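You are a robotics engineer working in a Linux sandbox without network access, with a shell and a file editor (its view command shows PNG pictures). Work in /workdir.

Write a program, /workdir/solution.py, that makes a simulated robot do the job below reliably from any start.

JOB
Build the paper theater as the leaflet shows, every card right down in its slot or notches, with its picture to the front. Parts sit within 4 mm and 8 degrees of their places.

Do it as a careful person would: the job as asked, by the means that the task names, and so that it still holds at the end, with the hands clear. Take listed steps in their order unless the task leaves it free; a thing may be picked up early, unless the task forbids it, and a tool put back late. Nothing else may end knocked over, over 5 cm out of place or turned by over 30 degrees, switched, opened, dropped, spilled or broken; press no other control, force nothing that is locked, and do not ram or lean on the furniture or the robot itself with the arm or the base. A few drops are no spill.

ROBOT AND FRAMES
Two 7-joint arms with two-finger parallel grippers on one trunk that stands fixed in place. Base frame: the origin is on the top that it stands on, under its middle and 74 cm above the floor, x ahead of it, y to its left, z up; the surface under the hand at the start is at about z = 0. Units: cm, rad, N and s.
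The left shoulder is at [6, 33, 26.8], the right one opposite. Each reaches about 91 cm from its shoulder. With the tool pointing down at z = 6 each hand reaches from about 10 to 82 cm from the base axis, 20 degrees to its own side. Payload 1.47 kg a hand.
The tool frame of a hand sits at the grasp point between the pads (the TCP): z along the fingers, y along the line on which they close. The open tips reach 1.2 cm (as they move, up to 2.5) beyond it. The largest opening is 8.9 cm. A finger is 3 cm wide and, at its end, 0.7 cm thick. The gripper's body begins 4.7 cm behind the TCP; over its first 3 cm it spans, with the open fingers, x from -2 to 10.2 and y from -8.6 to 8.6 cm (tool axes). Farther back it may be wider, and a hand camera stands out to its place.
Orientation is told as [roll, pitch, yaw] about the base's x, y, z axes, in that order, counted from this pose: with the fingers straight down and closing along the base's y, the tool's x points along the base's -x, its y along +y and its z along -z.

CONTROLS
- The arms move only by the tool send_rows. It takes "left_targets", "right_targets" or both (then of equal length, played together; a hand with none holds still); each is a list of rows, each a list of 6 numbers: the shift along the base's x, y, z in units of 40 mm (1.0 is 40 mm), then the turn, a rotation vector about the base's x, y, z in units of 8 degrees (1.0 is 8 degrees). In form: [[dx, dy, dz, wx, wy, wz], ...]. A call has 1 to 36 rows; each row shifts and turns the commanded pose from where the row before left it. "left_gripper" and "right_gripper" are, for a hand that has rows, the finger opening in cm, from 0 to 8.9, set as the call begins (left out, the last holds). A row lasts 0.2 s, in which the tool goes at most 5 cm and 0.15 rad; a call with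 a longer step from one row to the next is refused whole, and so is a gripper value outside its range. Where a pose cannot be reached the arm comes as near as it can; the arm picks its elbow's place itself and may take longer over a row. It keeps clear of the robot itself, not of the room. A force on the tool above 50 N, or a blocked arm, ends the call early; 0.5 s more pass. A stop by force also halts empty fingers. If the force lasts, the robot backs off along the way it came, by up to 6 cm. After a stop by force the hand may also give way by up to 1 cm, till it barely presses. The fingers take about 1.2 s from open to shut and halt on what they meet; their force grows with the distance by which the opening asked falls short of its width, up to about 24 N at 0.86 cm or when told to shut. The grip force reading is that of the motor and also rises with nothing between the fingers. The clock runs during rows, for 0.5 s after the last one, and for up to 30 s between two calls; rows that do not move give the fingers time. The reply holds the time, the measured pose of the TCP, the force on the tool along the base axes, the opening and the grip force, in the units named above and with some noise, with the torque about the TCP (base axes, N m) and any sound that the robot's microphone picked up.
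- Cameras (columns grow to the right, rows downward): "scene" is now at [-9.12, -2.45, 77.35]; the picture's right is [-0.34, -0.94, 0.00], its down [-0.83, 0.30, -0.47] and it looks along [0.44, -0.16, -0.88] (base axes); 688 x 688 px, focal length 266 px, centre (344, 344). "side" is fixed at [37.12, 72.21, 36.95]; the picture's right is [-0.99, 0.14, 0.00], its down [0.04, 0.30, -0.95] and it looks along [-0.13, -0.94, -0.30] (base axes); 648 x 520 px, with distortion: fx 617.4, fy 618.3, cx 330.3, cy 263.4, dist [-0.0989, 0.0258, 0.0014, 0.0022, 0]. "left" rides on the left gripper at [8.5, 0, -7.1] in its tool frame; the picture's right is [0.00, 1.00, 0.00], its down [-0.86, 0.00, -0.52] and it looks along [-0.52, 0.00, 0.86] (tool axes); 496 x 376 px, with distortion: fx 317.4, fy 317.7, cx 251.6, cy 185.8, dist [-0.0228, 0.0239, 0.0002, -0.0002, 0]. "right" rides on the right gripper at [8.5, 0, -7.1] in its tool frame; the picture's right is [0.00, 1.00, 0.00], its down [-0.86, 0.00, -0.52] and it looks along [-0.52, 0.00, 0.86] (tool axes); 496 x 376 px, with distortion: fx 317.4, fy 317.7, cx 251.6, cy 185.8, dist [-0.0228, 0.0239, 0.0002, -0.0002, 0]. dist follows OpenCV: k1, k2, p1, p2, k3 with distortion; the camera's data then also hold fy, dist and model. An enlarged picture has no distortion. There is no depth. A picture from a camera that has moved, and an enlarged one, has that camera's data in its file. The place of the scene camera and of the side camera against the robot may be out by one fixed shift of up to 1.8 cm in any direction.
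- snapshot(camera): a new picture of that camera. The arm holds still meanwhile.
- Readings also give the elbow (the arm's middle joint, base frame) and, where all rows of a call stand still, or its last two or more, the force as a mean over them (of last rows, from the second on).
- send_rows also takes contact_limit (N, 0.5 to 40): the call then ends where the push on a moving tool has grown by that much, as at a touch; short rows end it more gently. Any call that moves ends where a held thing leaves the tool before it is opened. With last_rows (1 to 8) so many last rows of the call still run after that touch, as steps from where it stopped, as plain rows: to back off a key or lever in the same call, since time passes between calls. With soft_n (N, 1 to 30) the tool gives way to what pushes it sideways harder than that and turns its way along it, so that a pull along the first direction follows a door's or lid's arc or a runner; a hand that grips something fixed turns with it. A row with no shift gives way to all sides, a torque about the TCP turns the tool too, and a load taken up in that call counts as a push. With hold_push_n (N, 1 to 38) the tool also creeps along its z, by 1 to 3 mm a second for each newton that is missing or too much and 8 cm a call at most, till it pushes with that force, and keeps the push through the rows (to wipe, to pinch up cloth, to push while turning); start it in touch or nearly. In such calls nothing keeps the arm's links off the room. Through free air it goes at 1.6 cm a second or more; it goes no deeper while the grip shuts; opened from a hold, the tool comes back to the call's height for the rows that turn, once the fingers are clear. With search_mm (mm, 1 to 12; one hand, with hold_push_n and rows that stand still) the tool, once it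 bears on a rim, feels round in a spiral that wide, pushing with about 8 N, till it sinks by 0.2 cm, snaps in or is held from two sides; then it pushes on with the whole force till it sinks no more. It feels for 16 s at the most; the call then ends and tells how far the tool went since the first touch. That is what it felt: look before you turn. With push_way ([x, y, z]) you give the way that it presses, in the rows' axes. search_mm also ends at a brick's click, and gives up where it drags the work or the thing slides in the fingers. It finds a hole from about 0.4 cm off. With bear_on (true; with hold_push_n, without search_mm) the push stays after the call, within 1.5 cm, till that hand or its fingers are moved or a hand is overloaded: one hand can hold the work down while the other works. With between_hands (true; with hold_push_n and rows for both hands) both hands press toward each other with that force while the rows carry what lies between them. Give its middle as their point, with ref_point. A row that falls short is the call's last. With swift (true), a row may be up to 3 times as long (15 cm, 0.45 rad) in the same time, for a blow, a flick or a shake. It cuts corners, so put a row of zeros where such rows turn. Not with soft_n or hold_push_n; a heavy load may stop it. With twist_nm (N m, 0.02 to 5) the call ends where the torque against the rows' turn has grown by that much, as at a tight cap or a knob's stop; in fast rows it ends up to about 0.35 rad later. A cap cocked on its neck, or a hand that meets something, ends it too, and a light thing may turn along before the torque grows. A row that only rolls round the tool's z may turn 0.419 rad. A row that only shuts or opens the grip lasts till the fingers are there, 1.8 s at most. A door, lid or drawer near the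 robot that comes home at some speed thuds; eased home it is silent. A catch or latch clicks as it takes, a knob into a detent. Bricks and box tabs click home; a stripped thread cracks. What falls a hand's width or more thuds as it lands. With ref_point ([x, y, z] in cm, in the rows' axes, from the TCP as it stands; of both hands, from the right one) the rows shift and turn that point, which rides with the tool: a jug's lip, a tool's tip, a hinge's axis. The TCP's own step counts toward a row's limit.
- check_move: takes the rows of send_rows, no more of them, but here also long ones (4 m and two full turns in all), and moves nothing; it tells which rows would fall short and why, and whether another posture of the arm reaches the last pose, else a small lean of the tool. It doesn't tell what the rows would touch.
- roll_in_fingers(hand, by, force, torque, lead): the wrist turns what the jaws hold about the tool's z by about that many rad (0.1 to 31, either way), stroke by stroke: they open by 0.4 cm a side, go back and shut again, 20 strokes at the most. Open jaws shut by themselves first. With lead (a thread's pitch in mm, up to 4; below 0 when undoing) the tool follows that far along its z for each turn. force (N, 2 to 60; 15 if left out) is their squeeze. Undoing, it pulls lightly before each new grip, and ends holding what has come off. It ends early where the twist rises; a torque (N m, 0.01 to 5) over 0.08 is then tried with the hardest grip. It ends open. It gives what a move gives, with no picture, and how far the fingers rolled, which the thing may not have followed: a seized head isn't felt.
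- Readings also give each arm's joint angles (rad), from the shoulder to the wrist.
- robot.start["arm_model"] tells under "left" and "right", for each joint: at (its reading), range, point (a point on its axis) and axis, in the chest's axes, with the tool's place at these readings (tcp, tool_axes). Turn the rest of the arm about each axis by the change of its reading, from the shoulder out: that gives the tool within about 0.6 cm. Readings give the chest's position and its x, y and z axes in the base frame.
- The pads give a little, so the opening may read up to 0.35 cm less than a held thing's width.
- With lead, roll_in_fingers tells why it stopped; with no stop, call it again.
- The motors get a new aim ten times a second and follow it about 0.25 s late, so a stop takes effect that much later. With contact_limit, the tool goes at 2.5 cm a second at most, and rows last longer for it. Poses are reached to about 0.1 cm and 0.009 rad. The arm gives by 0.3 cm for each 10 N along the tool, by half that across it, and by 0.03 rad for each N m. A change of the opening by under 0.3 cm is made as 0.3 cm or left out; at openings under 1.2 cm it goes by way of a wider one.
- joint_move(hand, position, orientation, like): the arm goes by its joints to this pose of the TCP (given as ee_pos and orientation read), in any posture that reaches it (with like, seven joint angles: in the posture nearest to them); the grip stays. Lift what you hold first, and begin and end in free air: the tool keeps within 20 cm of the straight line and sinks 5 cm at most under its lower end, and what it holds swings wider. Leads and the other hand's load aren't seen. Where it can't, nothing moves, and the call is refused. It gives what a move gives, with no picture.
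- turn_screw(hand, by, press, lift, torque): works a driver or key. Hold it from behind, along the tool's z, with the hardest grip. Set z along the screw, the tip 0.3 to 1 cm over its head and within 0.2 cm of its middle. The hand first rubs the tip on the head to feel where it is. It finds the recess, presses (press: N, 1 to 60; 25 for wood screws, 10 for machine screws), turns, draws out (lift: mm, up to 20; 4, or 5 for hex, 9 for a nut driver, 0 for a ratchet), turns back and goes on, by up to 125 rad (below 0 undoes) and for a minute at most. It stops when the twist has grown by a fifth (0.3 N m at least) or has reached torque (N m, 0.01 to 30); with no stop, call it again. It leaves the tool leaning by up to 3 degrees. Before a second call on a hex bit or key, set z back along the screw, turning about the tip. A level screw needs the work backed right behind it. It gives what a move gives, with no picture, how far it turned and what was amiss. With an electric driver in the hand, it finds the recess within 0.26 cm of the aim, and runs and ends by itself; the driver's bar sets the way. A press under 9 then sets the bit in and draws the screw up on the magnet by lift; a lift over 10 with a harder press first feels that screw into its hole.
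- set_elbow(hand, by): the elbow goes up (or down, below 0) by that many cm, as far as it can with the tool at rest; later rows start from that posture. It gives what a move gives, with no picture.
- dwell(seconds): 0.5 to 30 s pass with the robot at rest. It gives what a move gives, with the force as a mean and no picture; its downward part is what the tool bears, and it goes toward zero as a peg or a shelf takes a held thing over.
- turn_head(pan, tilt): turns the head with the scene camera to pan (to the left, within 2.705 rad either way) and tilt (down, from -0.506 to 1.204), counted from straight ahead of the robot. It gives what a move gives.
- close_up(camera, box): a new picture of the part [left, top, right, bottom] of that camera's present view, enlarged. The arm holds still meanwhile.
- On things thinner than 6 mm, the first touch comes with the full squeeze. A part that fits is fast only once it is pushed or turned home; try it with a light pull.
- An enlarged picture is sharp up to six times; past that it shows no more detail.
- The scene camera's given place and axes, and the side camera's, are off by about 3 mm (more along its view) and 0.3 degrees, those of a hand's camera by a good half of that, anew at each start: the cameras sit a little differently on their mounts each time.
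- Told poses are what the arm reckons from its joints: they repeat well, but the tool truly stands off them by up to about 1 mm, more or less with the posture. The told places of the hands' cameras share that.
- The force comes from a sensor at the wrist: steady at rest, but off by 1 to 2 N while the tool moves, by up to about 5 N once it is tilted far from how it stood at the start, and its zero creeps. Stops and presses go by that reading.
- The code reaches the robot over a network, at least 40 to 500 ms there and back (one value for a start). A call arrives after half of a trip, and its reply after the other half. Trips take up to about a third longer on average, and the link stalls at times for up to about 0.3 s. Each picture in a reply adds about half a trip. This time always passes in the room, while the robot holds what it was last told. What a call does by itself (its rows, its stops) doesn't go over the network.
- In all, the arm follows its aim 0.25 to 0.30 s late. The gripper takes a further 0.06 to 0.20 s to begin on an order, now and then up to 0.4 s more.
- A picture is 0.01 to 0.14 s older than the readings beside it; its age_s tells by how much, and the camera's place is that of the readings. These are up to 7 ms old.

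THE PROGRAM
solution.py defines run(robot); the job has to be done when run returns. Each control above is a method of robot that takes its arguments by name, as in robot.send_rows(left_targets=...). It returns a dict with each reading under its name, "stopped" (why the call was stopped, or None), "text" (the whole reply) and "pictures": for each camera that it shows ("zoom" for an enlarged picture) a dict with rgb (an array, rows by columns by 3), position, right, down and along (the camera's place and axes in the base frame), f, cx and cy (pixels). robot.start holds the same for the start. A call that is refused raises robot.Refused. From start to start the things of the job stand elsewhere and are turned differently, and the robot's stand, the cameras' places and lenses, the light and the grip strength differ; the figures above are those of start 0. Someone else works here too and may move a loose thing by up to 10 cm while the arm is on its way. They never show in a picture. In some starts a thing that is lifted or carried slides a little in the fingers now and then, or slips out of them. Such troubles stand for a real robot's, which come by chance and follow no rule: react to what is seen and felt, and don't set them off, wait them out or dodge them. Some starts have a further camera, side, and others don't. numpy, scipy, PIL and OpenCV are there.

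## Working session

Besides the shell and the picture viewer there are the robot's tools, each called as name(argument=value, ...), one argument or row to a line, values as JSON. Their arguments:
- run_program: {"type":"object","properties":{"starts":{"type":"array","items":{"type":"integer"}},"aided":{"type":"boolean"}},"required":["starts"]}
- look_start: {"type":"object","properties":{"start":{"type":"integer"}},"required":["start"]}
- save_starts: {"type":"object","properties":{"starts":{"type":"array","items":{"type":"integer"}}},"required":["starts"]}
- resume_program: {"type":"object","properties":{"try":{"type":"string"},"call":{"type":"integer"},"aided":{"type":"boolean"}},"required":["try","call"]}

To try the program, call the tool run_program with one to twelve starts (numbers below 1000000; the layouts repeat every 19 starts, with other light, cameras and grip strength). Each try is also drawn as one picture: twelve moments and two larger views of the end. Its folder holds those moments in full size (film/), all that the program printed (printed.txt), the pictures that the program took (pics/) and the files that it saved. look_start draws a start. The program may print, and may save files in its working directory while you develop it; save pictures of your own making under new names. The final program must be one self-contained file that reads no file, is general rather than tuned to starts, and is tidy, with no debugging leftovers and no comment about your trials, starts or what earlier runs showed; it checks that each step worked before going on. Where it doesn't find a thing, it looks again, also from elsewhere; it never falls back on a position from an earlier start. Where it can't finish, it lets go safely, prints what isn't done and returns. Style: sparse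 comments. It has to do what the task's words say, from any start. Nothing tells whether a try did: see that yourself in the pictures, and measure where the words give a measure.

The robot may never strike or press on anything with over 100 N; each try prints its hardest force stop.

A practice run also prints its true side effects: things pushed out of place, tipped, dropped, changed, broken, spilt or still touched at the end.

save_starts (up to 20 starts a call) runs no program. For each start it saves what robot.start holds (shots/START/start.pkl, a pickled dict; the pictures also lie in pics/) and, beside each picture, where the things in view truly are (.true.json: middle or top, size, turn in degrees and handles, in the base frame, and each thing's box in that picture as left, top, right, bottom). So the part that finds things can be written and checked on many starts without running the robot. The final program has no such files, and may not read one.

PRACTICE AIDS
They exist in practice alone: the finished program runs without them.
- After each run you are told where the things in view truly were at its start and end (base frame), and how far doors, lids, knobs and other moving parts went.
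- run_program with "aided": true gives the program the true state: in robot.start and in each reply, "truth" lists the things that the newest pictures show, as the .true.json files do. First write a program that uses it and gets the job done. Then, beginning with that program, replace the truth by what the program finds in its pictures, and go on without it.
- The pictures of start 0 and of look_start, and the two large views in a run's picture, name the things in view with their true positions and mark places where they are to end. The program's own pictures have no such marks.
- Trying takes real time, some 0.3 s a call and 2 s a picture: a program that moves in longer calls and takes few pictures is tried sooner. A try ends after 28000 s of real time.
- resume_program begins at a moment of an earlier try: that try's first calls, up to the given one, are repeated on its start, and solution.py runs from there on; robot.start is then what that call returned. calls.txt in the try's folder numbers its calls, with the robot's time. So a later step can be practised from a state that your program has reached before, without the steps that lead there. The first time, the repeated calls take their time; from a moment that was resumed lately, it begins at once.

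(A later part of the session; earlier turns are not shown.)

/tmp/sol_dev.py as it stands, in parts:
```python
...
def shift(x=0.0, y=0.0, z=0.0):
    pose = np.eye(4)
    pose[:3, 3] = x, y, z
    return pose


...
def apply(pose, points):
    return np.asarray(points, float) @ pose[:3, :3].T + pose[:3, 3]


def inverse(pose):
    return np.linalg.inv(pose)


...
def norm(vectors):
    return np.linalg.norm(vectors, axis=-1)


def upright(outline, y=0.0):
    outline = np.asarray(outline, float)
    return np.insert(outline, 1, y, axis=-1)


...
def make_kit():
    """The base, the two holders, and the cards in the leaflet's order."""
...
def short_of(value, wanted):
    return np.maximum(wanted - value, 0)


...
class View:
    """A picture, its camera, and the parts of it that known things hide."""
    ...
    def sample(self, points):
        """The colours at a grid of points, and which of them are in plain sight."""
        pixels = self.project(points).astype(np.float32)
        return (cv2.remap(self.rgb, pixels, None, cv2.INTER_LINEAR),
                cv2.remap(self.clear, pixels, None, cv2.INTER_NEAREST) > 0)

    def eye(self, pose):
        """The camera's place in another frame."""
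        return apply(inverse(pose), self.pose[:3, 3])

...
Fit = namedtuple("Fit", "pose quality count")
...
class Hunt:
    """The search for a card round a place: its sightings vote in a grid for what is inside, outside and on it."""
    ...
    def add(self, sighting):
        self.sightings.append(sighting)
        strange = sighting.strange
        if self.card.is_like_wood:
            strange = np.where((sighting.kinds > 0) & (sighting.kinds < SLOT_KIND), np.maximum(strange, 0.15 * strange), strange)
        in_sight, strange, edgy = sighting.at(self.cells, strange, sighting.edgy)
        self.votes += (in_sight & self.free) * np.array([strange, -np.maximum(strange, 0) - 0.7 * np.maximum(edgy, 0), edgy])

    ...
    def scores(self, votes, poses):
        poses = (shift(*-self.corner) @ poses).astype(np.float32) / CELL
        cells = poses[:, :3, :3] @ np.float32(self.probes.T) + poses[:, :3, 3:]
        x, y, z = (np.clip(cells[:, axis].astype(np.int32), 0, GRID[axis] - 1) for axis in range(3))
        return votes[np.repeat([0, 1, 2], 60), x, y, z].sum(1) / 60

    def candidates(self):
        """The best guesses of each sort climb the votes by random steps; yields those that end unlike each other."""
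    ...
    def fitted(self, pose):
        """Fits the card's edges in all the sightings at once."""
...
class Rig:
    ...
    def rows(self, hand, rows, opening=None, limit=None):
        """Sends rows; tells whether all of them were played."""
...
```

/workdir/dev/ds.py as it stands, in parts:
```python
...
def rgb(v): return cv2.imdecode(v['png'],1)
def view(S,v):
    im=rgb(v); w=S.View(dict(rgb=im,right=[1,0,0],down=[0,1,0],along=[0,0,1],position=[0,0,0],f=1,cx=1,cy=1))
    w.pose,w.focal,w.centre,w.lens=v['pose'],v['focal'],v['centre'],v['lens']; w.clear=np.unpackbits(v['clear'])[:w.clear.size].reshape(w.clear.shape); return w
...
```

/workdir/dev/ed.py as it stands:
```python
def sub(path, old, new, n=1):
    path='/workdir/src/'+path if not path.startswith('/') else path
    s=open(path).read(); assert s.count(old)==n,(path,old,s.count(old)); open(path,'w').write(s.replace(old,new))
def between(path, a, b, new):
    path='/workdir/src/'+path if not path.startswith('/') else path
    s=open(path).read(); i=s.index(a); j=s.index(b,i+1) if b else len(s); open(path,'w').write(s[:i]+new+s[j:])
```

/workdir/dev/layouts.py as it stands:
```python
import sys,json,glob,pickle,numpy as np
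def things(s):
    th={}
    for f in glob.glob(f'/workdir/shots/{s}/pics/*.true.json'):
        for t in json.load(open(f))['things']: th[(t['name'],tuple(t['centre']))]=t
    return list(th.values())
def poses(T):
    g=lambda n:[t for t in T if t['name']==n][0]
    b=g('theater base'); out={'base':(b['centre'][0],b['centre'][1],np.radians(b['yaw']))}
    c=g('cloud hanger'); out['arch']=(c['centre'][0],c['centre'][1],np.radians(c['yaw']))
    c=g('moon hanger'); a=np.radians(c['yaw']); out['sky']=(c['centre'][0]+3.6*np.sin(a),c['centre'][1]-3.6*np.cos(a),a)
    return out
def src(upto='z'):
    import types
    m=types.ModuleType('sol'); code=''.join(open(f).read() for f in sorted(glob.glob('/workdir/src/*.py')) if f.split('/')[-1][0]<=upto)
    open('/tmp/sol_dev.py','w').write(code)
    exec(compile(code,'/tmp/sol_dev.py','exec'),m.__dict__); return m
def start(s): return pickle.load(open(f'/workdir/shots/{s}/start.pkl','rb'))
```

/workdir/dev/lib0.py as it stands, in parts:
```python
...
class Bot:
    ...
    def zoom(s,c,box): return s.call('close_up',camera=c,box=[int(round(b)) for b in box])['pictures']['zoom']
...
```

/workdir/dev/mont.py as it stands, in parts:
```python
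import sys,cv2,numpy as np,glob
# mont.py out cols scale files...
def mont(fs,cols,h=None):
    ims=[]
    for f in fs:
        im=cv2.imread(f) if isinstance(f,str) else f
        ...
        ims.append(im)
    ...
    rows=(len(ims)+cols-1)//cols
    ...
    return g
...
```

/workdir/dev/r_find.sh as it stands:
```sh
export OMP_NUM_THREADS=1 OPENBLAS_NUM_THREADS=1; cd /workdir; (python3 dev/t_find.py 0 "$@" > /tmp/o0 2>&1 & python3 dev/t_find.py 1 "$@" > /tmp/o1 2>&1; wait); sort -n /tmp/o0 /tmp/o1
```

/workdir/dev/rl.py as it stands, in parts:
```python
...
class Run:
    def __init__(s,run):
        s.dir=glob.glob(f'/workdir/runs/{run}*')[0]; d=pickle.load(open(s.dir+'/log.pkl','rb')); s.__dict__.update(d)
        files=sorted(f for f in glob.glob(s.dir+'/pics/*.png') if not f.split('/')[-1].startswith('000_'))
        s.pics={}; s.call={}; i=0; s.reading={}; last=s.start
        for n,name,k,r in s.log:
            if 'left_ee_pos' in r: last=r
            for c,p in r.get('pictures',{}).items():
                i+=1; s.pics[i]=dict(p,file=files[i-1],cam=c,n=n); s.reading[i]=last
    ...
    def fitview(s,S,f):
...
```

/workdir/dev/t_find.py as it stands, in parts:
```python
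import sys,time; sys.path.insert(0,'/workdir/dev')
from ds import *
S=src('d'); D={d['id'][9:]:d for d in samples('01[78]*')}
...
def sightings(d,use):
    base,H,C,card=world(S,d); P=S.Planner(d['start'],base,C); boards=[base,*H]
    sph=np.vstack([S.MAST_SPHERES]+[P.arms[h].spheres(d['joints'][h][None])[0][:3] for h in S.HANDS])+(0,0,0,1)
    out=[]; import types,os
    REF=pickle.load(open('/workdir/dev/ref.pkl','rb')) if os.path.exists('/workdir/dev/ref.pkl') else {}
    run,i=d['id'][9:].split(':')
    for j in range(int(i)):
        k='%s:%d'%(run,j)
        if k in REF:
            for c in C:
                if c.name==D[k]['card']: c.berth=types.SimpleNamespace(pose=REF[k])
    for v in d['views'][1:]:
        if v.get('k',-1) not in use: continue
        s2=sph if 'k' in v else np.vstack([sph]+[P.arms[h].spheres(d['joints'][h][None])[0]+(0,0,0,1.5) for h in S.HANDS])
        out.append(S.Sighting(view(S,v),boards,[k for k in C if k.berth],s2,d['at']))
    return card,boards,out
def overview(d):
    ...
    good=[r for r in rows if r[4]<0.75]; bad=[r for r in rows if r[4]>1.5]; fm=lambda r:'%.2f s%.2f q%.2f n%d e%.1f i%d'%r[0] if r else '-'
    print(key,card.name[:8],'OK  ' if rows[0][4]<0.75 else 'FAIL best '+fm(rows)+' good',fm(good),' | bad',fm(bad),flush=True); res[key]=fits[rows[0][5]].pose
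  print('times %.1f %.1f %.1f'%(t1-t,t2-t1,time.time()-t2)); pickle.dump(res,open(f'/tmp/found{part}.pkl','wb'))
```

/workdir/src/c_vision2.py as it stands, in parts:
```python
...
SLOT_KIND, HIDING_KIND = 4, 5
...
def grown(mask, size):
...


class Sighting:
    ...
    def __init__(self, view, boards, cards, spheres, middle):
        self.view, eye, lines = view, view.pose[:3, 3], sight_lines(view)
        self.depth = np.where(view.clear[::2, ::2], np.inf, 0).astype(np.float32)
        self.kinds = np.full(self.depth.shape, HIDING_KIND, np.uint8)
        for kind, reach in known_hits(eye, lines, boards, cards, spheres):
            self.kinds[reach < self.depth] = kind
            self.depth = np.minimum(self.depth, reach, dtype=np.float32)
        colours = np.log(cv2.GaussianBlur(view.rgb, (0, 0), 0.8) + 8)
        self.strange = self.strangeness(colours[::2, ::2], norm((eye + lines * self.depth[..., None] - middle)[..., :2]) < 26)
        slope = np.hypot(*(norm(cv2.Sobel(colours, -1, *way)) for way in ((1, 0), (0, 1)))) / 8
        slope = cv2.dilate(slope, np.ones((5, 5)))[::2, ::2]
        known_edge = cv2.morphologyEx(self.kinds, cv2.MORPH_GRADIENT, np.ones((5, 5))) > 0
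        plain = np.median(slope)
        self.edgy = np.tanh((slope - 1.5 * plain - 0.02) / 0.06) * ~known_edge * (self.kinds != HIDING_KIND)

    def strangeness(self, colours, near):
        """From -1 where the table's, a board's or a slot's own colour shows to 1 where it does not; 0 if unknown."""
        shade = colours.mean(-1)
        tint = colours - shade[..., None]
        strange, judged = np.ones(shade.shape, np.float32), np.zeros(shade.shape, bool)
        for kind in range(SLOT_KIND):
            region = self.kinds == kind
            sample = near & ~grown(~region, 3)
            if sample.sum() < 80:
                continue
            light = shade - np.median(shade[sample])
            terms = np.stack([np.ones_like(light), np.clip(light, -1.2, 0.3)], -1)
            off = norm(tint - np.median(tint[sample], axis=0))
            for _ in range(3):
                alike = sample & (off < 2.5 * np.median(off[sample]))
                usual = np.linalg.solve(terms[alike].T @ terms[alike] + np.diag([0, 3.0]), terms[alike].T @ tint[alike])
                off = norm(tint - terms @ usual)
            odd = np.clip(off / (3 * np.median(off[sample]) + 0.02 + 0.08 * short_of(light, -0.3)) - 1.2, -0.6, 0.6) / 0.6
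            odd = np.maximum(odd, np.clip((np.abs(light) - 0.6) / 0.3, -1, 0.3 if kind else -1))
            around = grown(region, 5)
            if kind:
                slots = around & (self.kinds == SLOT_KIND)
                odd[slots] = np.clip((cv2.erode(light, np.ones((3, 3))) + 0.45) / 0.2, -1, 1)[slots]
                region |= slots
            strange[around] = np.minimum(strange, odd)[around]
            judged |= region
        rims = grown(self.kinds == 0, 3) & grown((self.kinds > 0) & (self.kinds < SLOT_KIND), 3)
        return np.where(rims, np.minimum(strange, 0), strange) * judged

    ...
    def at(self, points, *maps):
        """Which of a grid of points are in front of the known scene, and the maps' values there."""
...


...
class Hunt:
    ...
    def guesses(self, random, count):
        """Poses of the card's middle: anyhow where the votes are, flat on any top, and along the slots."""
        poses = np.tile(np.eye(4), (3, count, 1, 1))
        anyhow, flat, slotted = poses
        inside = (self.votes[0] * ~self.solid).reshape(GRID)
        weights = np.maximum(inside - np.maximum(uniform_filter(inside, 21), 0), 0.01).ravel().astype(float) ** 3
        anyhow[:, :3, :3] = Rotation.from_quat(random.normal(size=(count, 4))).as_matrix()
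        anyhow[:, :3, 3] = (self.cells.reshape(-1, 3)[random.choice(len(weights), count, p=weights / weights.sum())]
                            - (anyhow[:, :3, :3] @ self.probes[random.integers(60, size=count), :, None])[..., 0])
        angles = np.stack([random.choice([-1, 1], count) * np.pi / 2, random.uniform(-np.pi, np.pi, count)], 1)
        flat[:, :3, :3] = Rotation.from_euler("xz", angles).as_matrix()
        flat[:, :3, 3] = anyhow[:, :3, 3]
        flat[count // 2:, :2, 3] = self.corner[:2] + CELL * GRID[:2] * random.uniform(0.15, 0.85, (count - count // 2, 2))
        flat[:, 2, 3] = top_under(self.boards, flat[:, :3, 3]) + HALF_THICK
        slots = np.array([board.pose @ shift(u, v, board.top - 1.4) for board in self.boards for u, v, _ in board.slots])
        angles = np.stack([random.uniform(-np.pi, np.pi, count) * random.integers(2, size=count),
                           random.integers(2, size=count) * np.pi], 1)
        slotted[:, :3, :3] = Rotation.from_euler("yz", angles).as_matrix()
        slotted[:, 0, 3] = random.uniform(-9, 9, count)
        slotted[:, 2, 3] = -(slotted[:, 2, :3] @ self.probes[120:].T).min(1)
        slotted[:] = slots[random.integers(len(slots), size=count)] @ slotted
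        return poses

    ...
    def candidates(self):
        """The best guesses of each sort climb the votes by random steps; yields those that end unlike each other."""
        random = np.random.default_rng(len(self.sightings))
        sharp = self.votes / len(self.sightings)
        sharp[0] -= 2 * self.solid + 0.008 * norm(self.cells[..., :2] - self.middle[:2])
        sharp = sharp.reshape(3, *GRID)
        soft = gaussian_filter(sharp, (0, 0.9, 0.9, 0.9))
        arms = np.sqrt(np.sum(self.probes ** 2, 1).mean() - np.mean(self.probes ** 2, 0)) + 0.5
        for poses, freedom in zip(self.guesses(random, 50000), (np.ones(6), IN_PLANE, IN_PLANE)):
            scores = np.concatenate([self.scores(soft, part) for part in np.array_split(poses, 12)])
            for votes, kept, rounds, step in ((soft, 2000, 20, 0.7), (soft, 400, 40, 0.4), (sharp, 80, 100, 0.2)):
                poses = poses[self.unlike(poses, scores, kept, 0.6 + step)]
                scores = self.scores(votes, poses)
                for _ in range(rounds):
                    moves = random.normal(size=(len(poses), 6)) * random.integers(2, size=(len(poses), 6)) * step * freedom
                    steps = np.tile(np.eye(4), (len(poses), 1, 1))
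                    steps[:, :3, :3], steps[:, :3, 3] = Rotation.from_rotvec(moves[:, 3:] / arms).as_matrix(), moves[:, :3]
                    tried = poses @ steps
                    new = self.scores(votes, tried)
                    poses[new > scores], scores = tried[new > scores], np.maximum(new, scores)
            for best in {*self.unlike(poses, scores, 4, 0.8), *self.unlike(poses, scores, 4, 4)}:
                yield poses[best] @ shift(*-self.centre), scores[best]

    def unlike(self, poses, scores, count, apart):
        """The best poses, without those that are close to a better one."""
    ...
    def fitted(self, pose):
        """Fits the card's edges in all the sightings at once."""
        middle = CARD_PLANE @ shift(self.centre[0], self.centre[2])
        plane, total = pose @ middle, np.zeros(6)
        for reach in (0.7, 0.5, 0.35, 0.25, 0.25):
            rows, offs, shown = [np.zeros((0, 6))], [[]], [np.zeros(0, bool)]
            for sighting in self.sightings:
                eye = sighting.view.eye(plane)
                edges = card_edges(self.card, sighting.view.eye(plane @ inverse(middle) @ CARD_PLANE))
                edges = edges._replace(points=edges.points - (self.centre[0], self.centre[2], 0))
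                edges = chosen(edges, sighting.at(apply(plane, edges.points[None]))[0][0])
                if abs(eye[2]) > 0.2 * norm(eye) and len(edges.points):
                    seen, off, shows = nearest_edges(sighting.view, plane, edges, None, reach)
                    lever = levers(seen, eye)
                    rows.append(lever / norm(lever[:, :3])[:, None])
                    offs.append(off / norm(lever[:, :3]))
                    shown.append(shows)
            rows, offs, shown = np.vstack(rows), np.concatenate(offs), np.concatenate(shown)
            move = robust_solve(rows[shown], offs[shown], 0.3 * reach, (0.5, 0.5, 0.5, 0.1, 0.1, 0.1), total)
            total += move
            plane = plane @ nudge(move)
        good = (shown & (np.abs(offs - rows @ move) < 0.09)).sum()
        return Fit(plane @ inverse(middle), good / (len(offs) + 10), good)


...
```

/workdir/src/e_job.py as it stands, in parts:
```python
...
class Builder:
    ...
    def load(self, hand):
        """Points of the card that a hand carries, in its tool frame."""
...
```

View /tmp/m.png

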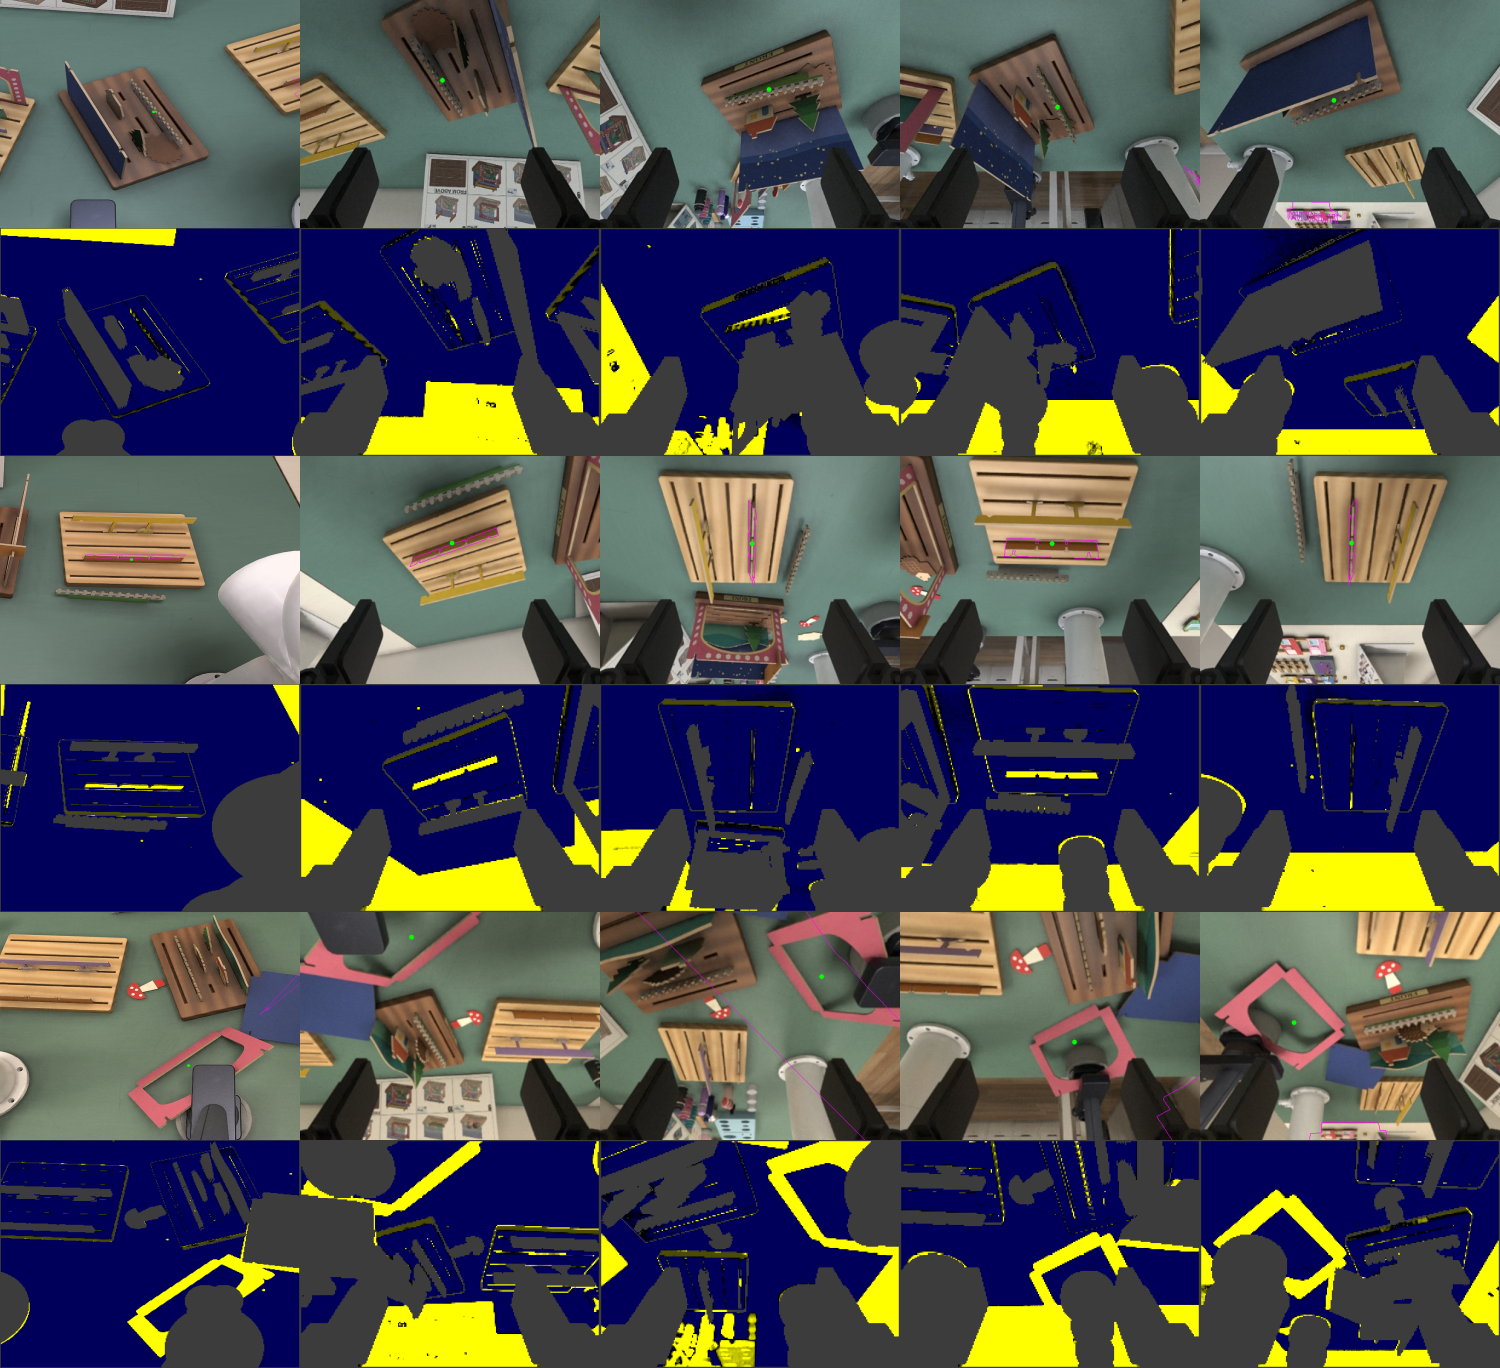

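```bash
cd /workdir && export OMP_NUM_THREADS=1 OPENBLAS_NUM_THREADS=1 && python3 - <<'E'
import sys; sys.path.insert(0,'/workdir/dev')
from ed import *
between('c_vision2.py',"        anyhow[:, :3, :3] = Rotation","        angles = np.stack([random.choice",'''        a, b, c = self.cells.reshape(-1, 3)[random.choice(len(weights), (3, count), p=weights / weights.sum())]
        normal = np.cross(b - a, c - a) + random.normal(size=(count, 3))
        across = np.cross(normal, random.normal(size=(count, 3)))
        for column, axis in enumerate((across, normal, np.cross(across, normal))):
            anyhow[:, :3, column] = axis / norm(axis)[:, None]
        anyhow[:, :3, 3] = a - (anyhow[:, :3, :3] @ self.probes[random.integers(60, size=count), :, None])[..., 0]
''')
sub('c_vision2.py',"self.unlike(poses, scores, 4, 0.8), *self.unlike(poses, scores, 4, 4)","self.unlike(poses, scores, 6, 0.8), *self.unlike(poses, scores, 10, 3)")
sub('c_vision2.py',"        known_edge = cv2.morphologyEx(self.kinds, cv2.MORPH_GRADIENT, np.ones((5, 5))) > 0\n        plain = np.median(slope)\n        self.edgy = np.tanh((slope - 1.5 * plain - 0.02) / 0.06) * ~known_edge * (self.kinds != HIDING_KIND)\n",
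"""        self.plain = (cv2.morphologyEx(self.kinds, cv2.MORPH_GRADIENT, np.ones((3, 3))) == 0) & (self.kinds < SLOT_KIND)
        self.edgy = np.tanh((slope - 1.5 * np.median(slope) - 0.02) / 0.06) * ~grown(~self.plain, 3)
""")
sub('c_vision2.py',"/ (3 * np.median(off[sample]) + 0.02 + 0.08 * short_of(light, -0.3)) - 1.2, -0.6, 0.6) / 0.6","/ (1.6 * np.median(off[sample]) + 0.015 + 0.05 * short_of(light, -0.3)) - 1.8, -1, 1)")
sub('c_vision2.py',"rows, offs, shown = [np.zeros((0, 6))], [[]], [np.zeros(0, bool)]","rows, offs, shown, telling = [np.zeros((0, 6))], [[]], [np.zeros(0, bool)], [[]]")
sub('c_vision2.py',"                    shown.append(shows)\n","""                    shown.append(shows)
                    near_face = seen.points[:, 2] * eye[2] > 0
                    telling.append(near_face * sighting.at(apply(plane, seen.points[None]), sighting.plain)[1][0] if len(off) else [])
""")
sub('c_vision2.py',"""        good = (shown & (np.abs(offs - rows @ move) < 0.09)).sum()
        return Fit(plane @ inverse(middle), good / (len(offs) + 10), good)
""","""        telling = np.concatenate(telling)
        good = telling @ (shown & (np.abs(offs - rows @ move) < 0.09))
        return Fit(plane @ inverse(middle), good / (telling.sum() + 25), good)
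""")
sub('c_vision2.py',"(0.7, 0.5, 0.35, 0.25, 0.25)","(0.7, 0.5, 0.35, 0.25, 0.18)")
sub('/workdir/dev/t_find.py',"res[key]=fits[rows[0][5]].pose","res[key]=fits[rows[0][5]].pose; ALL[key]=(cand,[tuple(f) for f in fits]); pickle.dump(ALL,open(f'/tmp/all{part}.pkl','wb'))")
sub('/workdir/dev/t_find.py',"  res={}","  res={}; ALL={}")
E
bash dev/r_find.sh
```

```text
times 3.3 2.4 3.9
times 3.3 2.7 2.4
3:0 toadstoo OK   1.44 s1.76 q0.85 n289 e0.0 i1  | bad 0.70 s0.66 q0.48 n156 e2.9 i9
3:1 right ra FAIL best 0.67 s-0.05 q0.69 n142 e26.5 i12 good -  | bad 0.67 s-0.05 q0.69 n142 e26.5 i12
3:2 moon han OK   1.23 s1.02 q0.89 n510 e0.0 i0  | bad 0.81 s0.57 q0.61 n333 e5.2 i9
20:0 cottage FAIL best 0.60 s0.19 q0.54 n61 e19.7 i0 good 0.43 s0.05 q0.41 n46 e0.7 i24  | bad 0.60 s0.19 q0.54 n61 e19.7 i0
21:0 hedgehog OK   1.32 s1.63 q0.78 n332 e0.1 i11  | bad 0.42 s0.16 q0.37 n43 e25.3 i8
21:1 toadstoo OK   0.87 s0.48 q0.71 n104 e0.2 i20  | bad 0.75 s0.57 q0.56 n128 e13.7 i4
21:2 fence OK   0.90 s0.38 q0.78 n310 e0.5 i25  | bad 0.61 s0.11 q0.58 n137 e1.8 i31
21:3 right ra OK   0.76 s0.21 q0.69 n161 e0.4 i25  | bad 0.67 s0.24 q0.59 n273 e2.7 i8
21:4 moon han OK   0.84 s0.44 q0.70 n235 e0.2 i0  | bad 0.53 s-0.06 q0.55 n97 e9.1 i32
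21:5 cloud ha OK   1.39 s1.28 q0.96 n727 e0.0 i1  | bad 0.71 s0.23 q0.63 n217 e5.7 i10
24:0 hill OK   0.86 s0.33 q0.75 n89 e0.3 i7  | bad 0.47 s-0.19 q0.54 n177 e29.9 i14
24:1 pine tre FAIL best 0.93 s0.50 q0.77 n88 e1.4 i29 good -  | bad 0.73 s0.39 q0.60 n98 e1.5 i27
27:0 hill OK   1.03 s0.54 q0.85 n176 e0.3 i3  | bad 0.83 s0.50 q0.66 n150 e1.5 i26
27:1 hedgehog OK   0.85 s0.20 q0.78 n185 e0.0 i9  | bad 0.72 s0.24 q0.63 n104 e24.6 i7
27:2 toadstoo OK   1.06 s0.61 q0.86 n156 e0.2 i23  | bad 0.67 s0.09 q0.64 n89 e30.6 i13
27:3 fence OK   0.92 s0.10 q0.89 n479 e0.2 i24  | bad 0.73 s0.13 q0.69 n153 e29.5 i10
27:4 left rai OK   1.05 s0.50 q0.89 n196 e0.2 i8  | bad 0.68 s0.44 q0.53 n118 e2.0 i5
27:6 moon han OK   0.94 s0.46 q0.78 n329 e0.0 i4  | bad 0.56 s0.24 q0.48 n109 e6.3 i12
27:7 cloud ha OK   1.40 s1.32 q0.96 n775 e0.0 i10  | bad 0.76 s0.29 q0.67 n366 e9.6 i12
28:0 hill OK   1.11 s1.17 q0.72 n419 e0.1 i0  | bad 0.77 s0.70 q0.54 n318 e1.7 i8
28:1 pine tre OK   1.14 s0.90 q0.84 n312 e0.1 i12  | bad 0.53 s0.26 q0.44 n70 e21.8 i10
28:2 cottage OK   0.89 s0.26 q0.80 n130 e0.2 i25  | bad 0.62 s0.42 q0.48 n127 e1.6 i3
28:3 hedgehog OK   0.69 s0.16 q0.64 n152 e0.1 i12  | bad 0.55 s0.28 q0.45 n116 e18.5 i7
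28:4 toadstoo FAIL best 0.73 s0.63 q0.52 n135 e13.3 i0 good 0.72 s0.12 q0.68 n63 e0.0 i27  | bad 0.73 s0.63 q0.52 n135 e13.3 i0
29:0 cottage OK   1.37 s1.70 q0.80 n380 e0.0 i0  | bad 0.48 s0.23 q0.41 n83 e21.8 i10
29:1 hedgehog OK   0.97 s0.44 q0.82 n276 e0.0 i15  | bad 0.62 s0.39 q0.49 n137 e3.7 i4
29:2 toadstoo OK   1.37 s1.67 q0.81 n344 e0.2 i0  | bad 0.86 s0.92 q0.56 n237 e2.0 i7
29:3 fence OK   1.25 s1.22 q0.84 n550 e0.3 i2  | bad 0.70 s0.87 q0.41 n278 e1.7 i6
29:4 right ra OK   0.97 s0.35 q0.85 n200 e0.2 i24  | bad 0.73 s0.40 q0.60 n250 e1.5 i1
29:5 moon han OK   0.92 s0.29 q0.82 n253 e0.0 i25  | bad 0.67 s0.06 q0.65 n142 e27.6 i11
29:6 cloud ha OK   1.17 s0.84 q0.89 n572 e0.0 i1  | bad 0.63 s0.30 q0.53 n345 e4.6 i3
31:0 night sk OK   1.20 s1.07 q0.84 n626 e0.2 i2  | bad 0.66 s0.30 q0.56 n331 e5.0 i17
31:1 toadstoo OK   1.27 s1.58 q0.75 n301 e0.2 i1  | bad 0.83 s0.84 q0.55 n169 e2.1 i2
31:2 stage ar FAIL best 0.45 s-0.06 q0.47 n76 e22.2 i12 good -  | bad 0.45 s-0.06 q0.47 n76 e22.2 i12
31:3 left rai FAIL best 0.66 s0.25 q0.58 n47 e23.5 i2 good -  | bad 0.66 s0.25 q0.58 n47 e23.5 i2
31:5 moon han OK   1.07 s0.61 q0.87 n267 e0.0 i24  | bad 0.55 s-0.04 q0.56 n72 e31.1 i18
31:6 cloud ha OK   1.06 s0.49 q0.90 n372 e0.2 i21  | bad 0.69 s0.08 q0.67 n221 e31.1 i2
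```

```bash
cd /workdir && export OMP_NUM_THREADS=1 OPENBLAS_NUM_THREADS=1 && cat > /tmp/l.py <<'E'
import sys; sys.argv=['','x']; sys.path.insert(0,'/workdir/dev')
from t_find import *
a,g=[],[]
for key in ('31:2','3:1','28:4','27:1'):
    s=overview(D[key]); F=s.strange; m=np.stack([np.clip(-F,0,1)*90+60*(F==0),60*(F==0)+np.clip(F,0,1)*255,60*(F==0)+np.clip(F,0,1)*255],-1).astype(np.uint8)
    a.append(cv2.resize(s.view.rgb[:,:,::-1].astype(np.uint8),(380,380),interpolation=cv2.INTER_AREA)); g.append(cv2.resize(m,(380,380)))
cv2.imwrite('/tmp/m.png',mont(a+g,4))
d=D['31:2']; card,boards,sg=sightings(d,(-1,0,1,2,3)); h=S.Hunt(card,d['at'],boards,overview(d))
for s in sg: h.add(s)
for p,s in list(h.candidates())[:10]:
    f=h.fitted(p); print('%.2f'%s,S.apply(p,h.centre),p[:3,1],'q%.2f'%f.quality,f.count,S.apply(f.pose,(0,0,7)))
E
python3 /tmp/l.py
```

```text
0.00 [13.06 -6.92 29.22] [ 0.76  0.65 -0.  ] q0.33 40.0 [12.94 -6.98 29.01]
0.00 [12.59 -6.53 25.26] [-0.85 -0.52 -0.08] q0.22 22.0 [12.85 -6.75 25.39]
-0.02 [12.42 -7.76 23.61] [0.82 0.54 0.19] q0.23 27.0 [12.32 -7.69 23.67]
-0.06 [ 3.94 -0.15 27.02] [-0.53 -0.85 -0.08] q0.13 6.0 [ 4.3  -0.09 27.24]
-0.04 [12.69 -6.38 25.85] [-0.85 -0.53 -0.07] q0.41 78.0 [12.84 -6.6  25.78]
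-0.04 [14.69 -9.41 22.3 ] [-0.72 -0.7  -0.02] q0.42 58.0 [14.88 -9.75 22.42]
-0.07 [ 2.93  1.11 19.01] [-0.77 -0.62 -0.18] q0.38 44.0 [ 3.19  1.31 18.96]
-0.07 [13.06 -7.6  23.86] [-0.86 -0.51 -0.02] q0.32 55.0 [13.06 -7.58 24.04]
-0.04 [12.03 -7.9  24.47] [0.86 0.47 0.2 ] q0.25 25.0 [12.25 -8.51 24.27]
-0.04 [13.67 -9.66 22.6 ] [0.83 0.49 0.27] q0.35 44.0 [13.82 -9.67 22.96]
```

View /tmp/m.png

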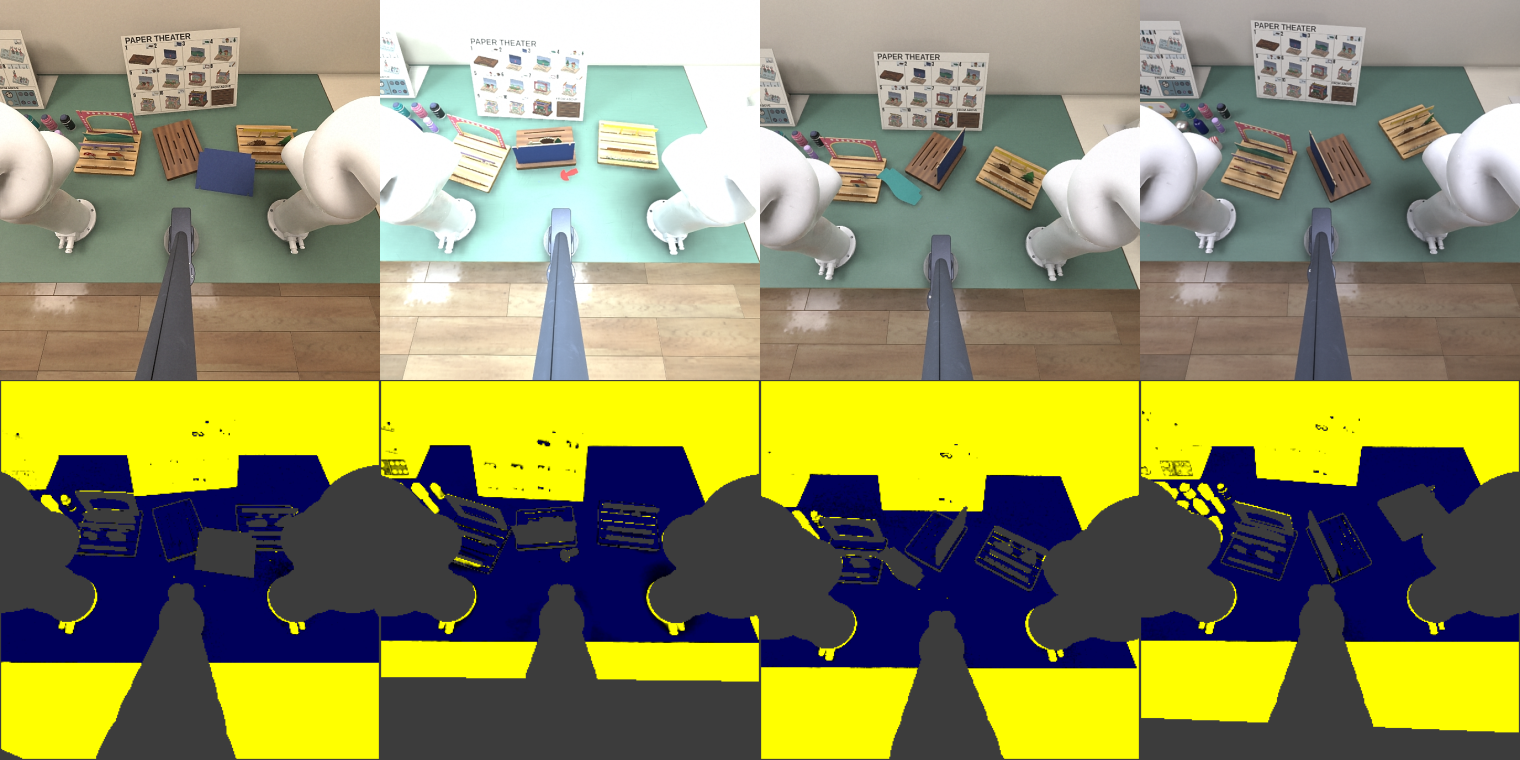

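```bash
cd /workdir && export OMP_NUM_THREADS=1 OPENBLAS_NUM_THREADS=1 && cat > /tmp/l.py <<'E'
import sys; sys.argv=['','x']; sys.path.insert(0,'/workdir/dev')
from t_find import *
d=D['31:2']; card,boards,sg=sightings(d,(-1,0,1,2,3)); h=S.Hunt(card,d['at'],boards,overview(d))
for s in sg: h.add(s)
V=h.votes.reshape(3,*S.GRID); f=lambda a: cv2.resize(np.clip(a*50,0,255).astype(np.uint8),None,fx=3,fy=3,interpolation=0)[...,None].repeat(3,2)
ims=[f(V[0].max(2)),f(V[0].max(0)),f(V[0].max(1)),f(h.free.reshape(S.GRID)[:,:,5]*4.)]
cv2.imwrite('/tmp/m.png',np.hstack(ims))
P=np.argwhere(V[0]>2.5)*S.CELL+h.corner; print(len(P),P.mean(0),P.std(0))
ref=pickle.load(open('/workdir/dev/ref.pkl','rb'))['31:2']; print(ref, h.scores(V/5,(ref@S.shift(*h.centre))[None]))
E
python3 /tmp/l.py
```

```text
6682 [10.01  2.39  7.14] [6.58 6.49 6.62]
[[ 0.51  0.33 -0.79 14.4 ]
 [-0.86  0.19 -0.47  7.23]
 [-0.    0.92  0.38  0.37]
 [ 0.    0.    0.    1.  ]] [-0.13]
```

View /tmp/m.png

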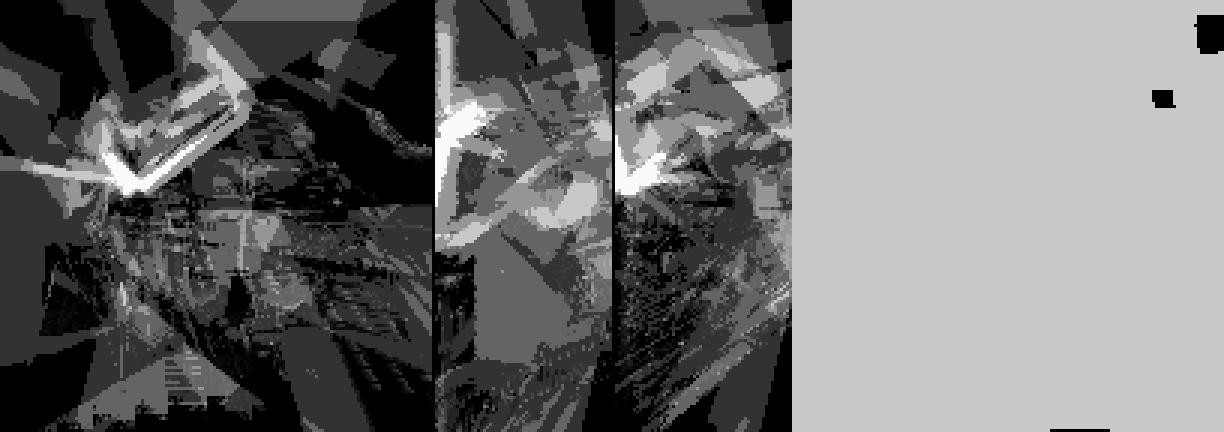

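```bash
cd /workdir && export OMP_NUM_THREADS=1 OPENBLAS_NUM_THREADS=1 && cat dev/rl.py | head -40 && cat > dev/t_face.py <<'E'
import sys,json; sys.path.insert(0,'/workdir/dev')
from ds import *
S=src('d'); C={c.name:c for c in S.make_kit()[2]}; out={}; ims={}
def busy(w,card,pose):
    grid=S.upright(np.stack(np.meshgrid(np.arange(200)/10-10,np.arange(150)/10),-1))
    col,clear=w.sample(S.apply(pose,grid)); inner=cv2.erode((card.mask*clear).astype(np.uint8),np.ones((9,9)))>0
    col=np.log(cv2.GaussianBlur(col,(0,0),1)+8); g=np.hypot(*(S.norm(cv2.Sobel(col,-1,*k)) for k in ((1,0),(0,1))))/8
    return (np.percentile(g[inner],[90,97,99.3]) if inner.sum()>50 else np.zeros(3)),col,inner
for f in sorted(glob.glob('/workdir/runs/01[3478]*/log.pkl')):
    L=pickle.load(open(f,'rb')); zs=sorted(glob.glob(f[:-7]+'pics/*zoom.json')); n0=L['log']
    pics=[(n,c) for n,name,k,r in L['log'] for c in r.get('pictures',{})]; zi=[i for i,(n,c) in enumerate(pics) if c=='zoom']
    best={}
    for F in L['fits']:
        if F[0]=='card' and F[7][1]>0.8: best[F[1]]=F
    for npic,F in best.items():
        j=zs[zi.index(npic-1)]; p=json.load(open(j)); p['rgb']=cv2.imread(j[:-4]+'png')[:,:,::-1]; w=S.View(p); w.pose=F[3]; w.clear=np.unpackbits(F[8])[:w.clear.size].reshape(w.clear.shape)
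        card=C[F[2]]; pose=F[7][0]; b,col,inner=busy(w,card,pose); key=(card.name.replace('left ','').replace('right ',''),'front' if w.eye(pose)[1]<0 else 'back')
        out.setdefault(key,[]).append(b); ims[key]=(np.exp(col)*(0.5+0.5*inner[...,None]))[::-1,:,::-1].clip(0,255).astype(np.uint8)
for k in sorted(out): a=np.array(out[k])*100; print(k,len(a),a.min(0).round(1),a.max(0).round(1))
cv2.imwrite('/tmp/m.png',mont([ims[k] for k in sorted(ims)],8))
E
python3 dev/t_face.py
```

```text
import sys,glob,pickle,cv2,numpy as np
sys.path.insert(0,'/workdir/dev')
from layouts import *
from mont import mont
np.set_printoptions(precision=3,suppress=True,linewidth=220)
class Run:
    def __init__(s,run):
        s.dir=glob.glob(f'/workdir/runs/{run}*')[0]; d=pickle.load(open(s.dir+'/log.pkl','rb')); s.__dict__.update(d)
        files=sorted(f for f in glob.glob(s.dir+'/pics/*.png') if not f.split('/')[-1].startswith('000_'))
        s.pics={}; s.call={}; i=0; s.reading={}; last=s.start
        for n,name,k,r in s.log:
            if 'left_ee_pos' in r: last=r
            for c,p in r.get('pictures',{}).items():
                i+=1; s.pics[i]=dict(p,file=files[i-1],cam=c,n=n); s.reading[i]=last
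    def pic(s,i):
        p=s.pics[i]; return dict(p,rgb=cv2.imread(p['file'])[:,:,::-1].copy())
    def at(s,n): return [i for i,p in s.pics.items() if p['n']==n][0]
    def fitview(s,S,f):
        v=S.View(s.pic(f[1])); v.pose=f[3]; v.clear=np.unpackbits(f[-1])[:v.clear.size].reshape(v.clear.shape); return vTraceback (most recent call last):
  File "/workdir/dev/t_face.py", line 16, in <module>
    j=zs[zi.index(npic-1)]; p=json.load(open(j)); p['rgb']=cv2.imread(j[:-4]+'png')[:,:,::-1]; w=S.View(p); w.pose=F[3]; w.clear=np.unpackbits(F[8])[:w.clear.size].reshape(w.clear.shape)
      ~~^^^^^^^^^^^^^^^^^^
IndexError: list index out of range
```

View /tmp/m.png

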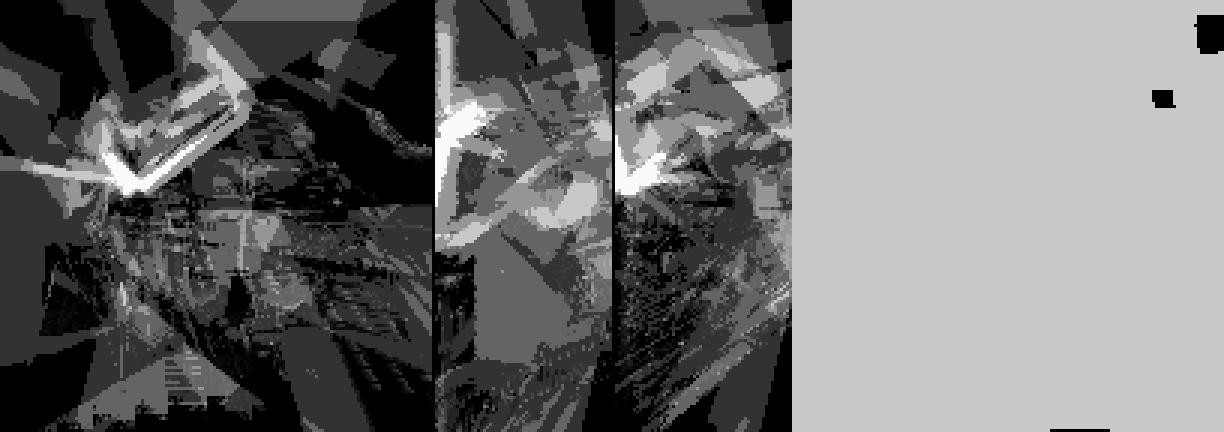

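```bash
cd /workdir && export OMP_NUM_THREADS=1 OPENBLAS_NUM_THREADS=1 && python3 - <<'E'
import sys; sys.path.insert(0,'/workdir/dev')
from ed import *
f='/workdir/dev/t_face.py'
between(f,"    L=pickle.load","    best={}","    try: R=Run(f.split('/')[-2])\n    except IndexError: print('skip',f); continue\n")
sub(f,"L['fits']","R.fits")
between(f,"        j=zs[","        card=C","        w=R.fitview(S,F)\n")
sub(f,"from ds import *","from ds import *\nfrom rl import Run")
E
python3 dev/t_face.py; ls runs/017_start6/pics | wc -l;  ls runs/017_start6/pics | tail -4
```

```text
skip /workdir/runs/013_start3/log.pkl
skip /workdir/runs/013_start4/log.pkl
skip /workdir/runs/013_start5/log.pkl
skip /workdir/runs/013_start8/log.pkl
skip /workdir/runs/014_start11/log.pkl
skip /workdir/runs/014_start3/log.pkl
skip /workdir/runs/014_start4/log.pkl
skip /workdir/runs/014_start8/log.pkl
('cloud hanger', 'back') 3 [1.2 2.9 4.4] [2.6 5.5 8.7]
('cloud hanger', 'front') 1 [2.  4.8 7.2] [2.  4.8 7.2]
('cottage', 'back') 1 [1.  2.5 4. ] [1.  2.5 4. ]
('cottage', 'front') 7 [22.1 28.5 30.7] [35.7 44.8 56.9]
('fence', 'back') 8 [0.1 0.2 0.4] [2.7 7.  9.7]
('fence', 'front') 6 [1.8 7.1 9.3] [ 4.7 15.3 17.7]
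('hedgehog', 'back') 2 [ 4.2  7.6 10.2] [ 7.4 16.  18.4]
('hedgehog', 'front') 7 [ 7.3 36.1 42.3] [15.2 45.8 54.4]
('hill', 'back') 15 [0.7 1.1 1.8] [1.5 2.  5.8]
('hill', 'front') 8 [ 6.6 15.1 16.3] [ 8.5 18.2 20.8]
('moon hanger', 'back') 2 [2.3 4.7 5.9] [ 3.1  6.3 11.1]
('moon hanger', 'front') 1 [ 5.5 12.5 16.2] [ 5.5 12.5 16.2]
('night sky', 'back') 1 [1.2 1.6 3.3] [1.2 1.6 3.3]
('night sky', 'front') 11 [ 9.  25.5 35.4] [11.2 35.1 48.4]
('pine tree', 'back') 4 [1.2 3.8 7.2] [ 2.   7.9 12.6]
('pine tree', 'front') 8 [ 8.3 19.3 21.4] [ 9.2 21.2 23.7]
('rail', 'back') 2 [1.2 2.6 4.2] [ 1.9  5.7 12.4]
('rail', 'front') 11 [0.8 2.  3.6] [ 2.2  6.4 12. ]
('stage arch', 'back') 7 [0.6 2.4 6.6] [ 1.1  4.7 12.6]
('stage arch', 'front') 2 [23.7 29.3 31.1] [23.9 29.5 31.6]
('toadstool', 'back') 5 [1.9 5.3 7.7] [ 4.4  9.5 12.9]
('toadstool', 'front') 10 [29.  48.5 48.8] [45.3 69.4 69.8]
164
397_left.json
397_left.png
405_zoom.json
405_zoom.png
```

View /tmp/m.png

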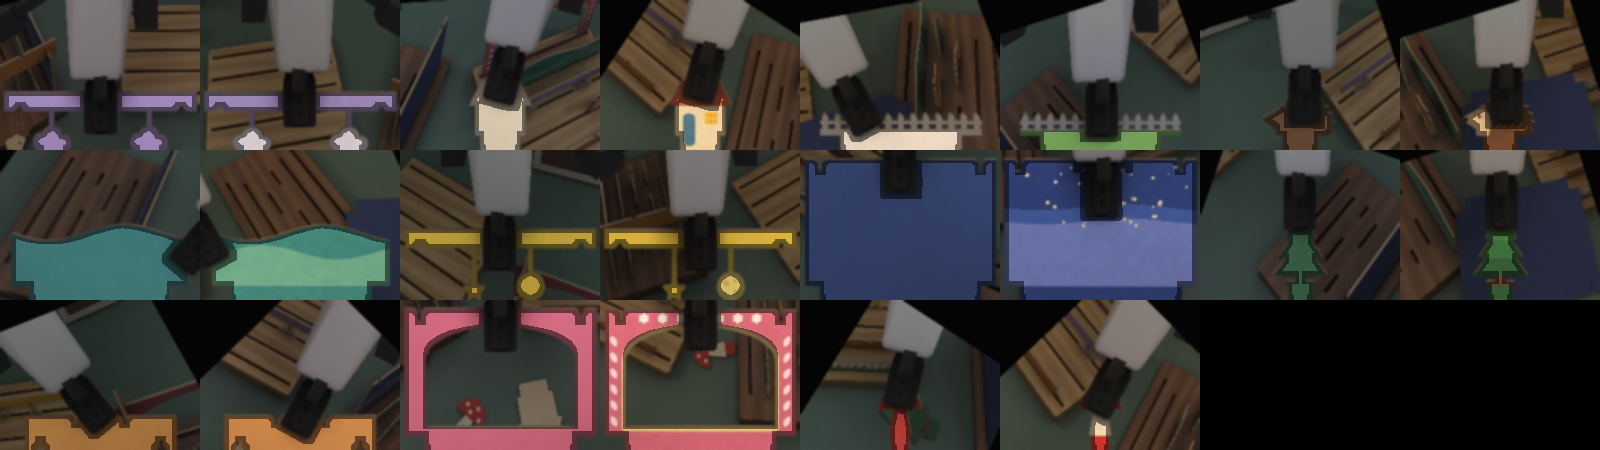

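```bash
cd /workdir; ls src; head -c 300 solution.py
```

```text
a_kit.py
b_arm.py
c_vision.py
c_vision2.py
d_rig.py
e_job.py
"""Builds the paper theater card by card, in the leaflet's order.

Lengths are in cm, angles in rad, poses are 4 x 4 matrices in the robot's base frame.
A card's or board's own frame has x to the right (seen from the front), y to the back
and z up, with the origin under its middle.
"""
import contex
```

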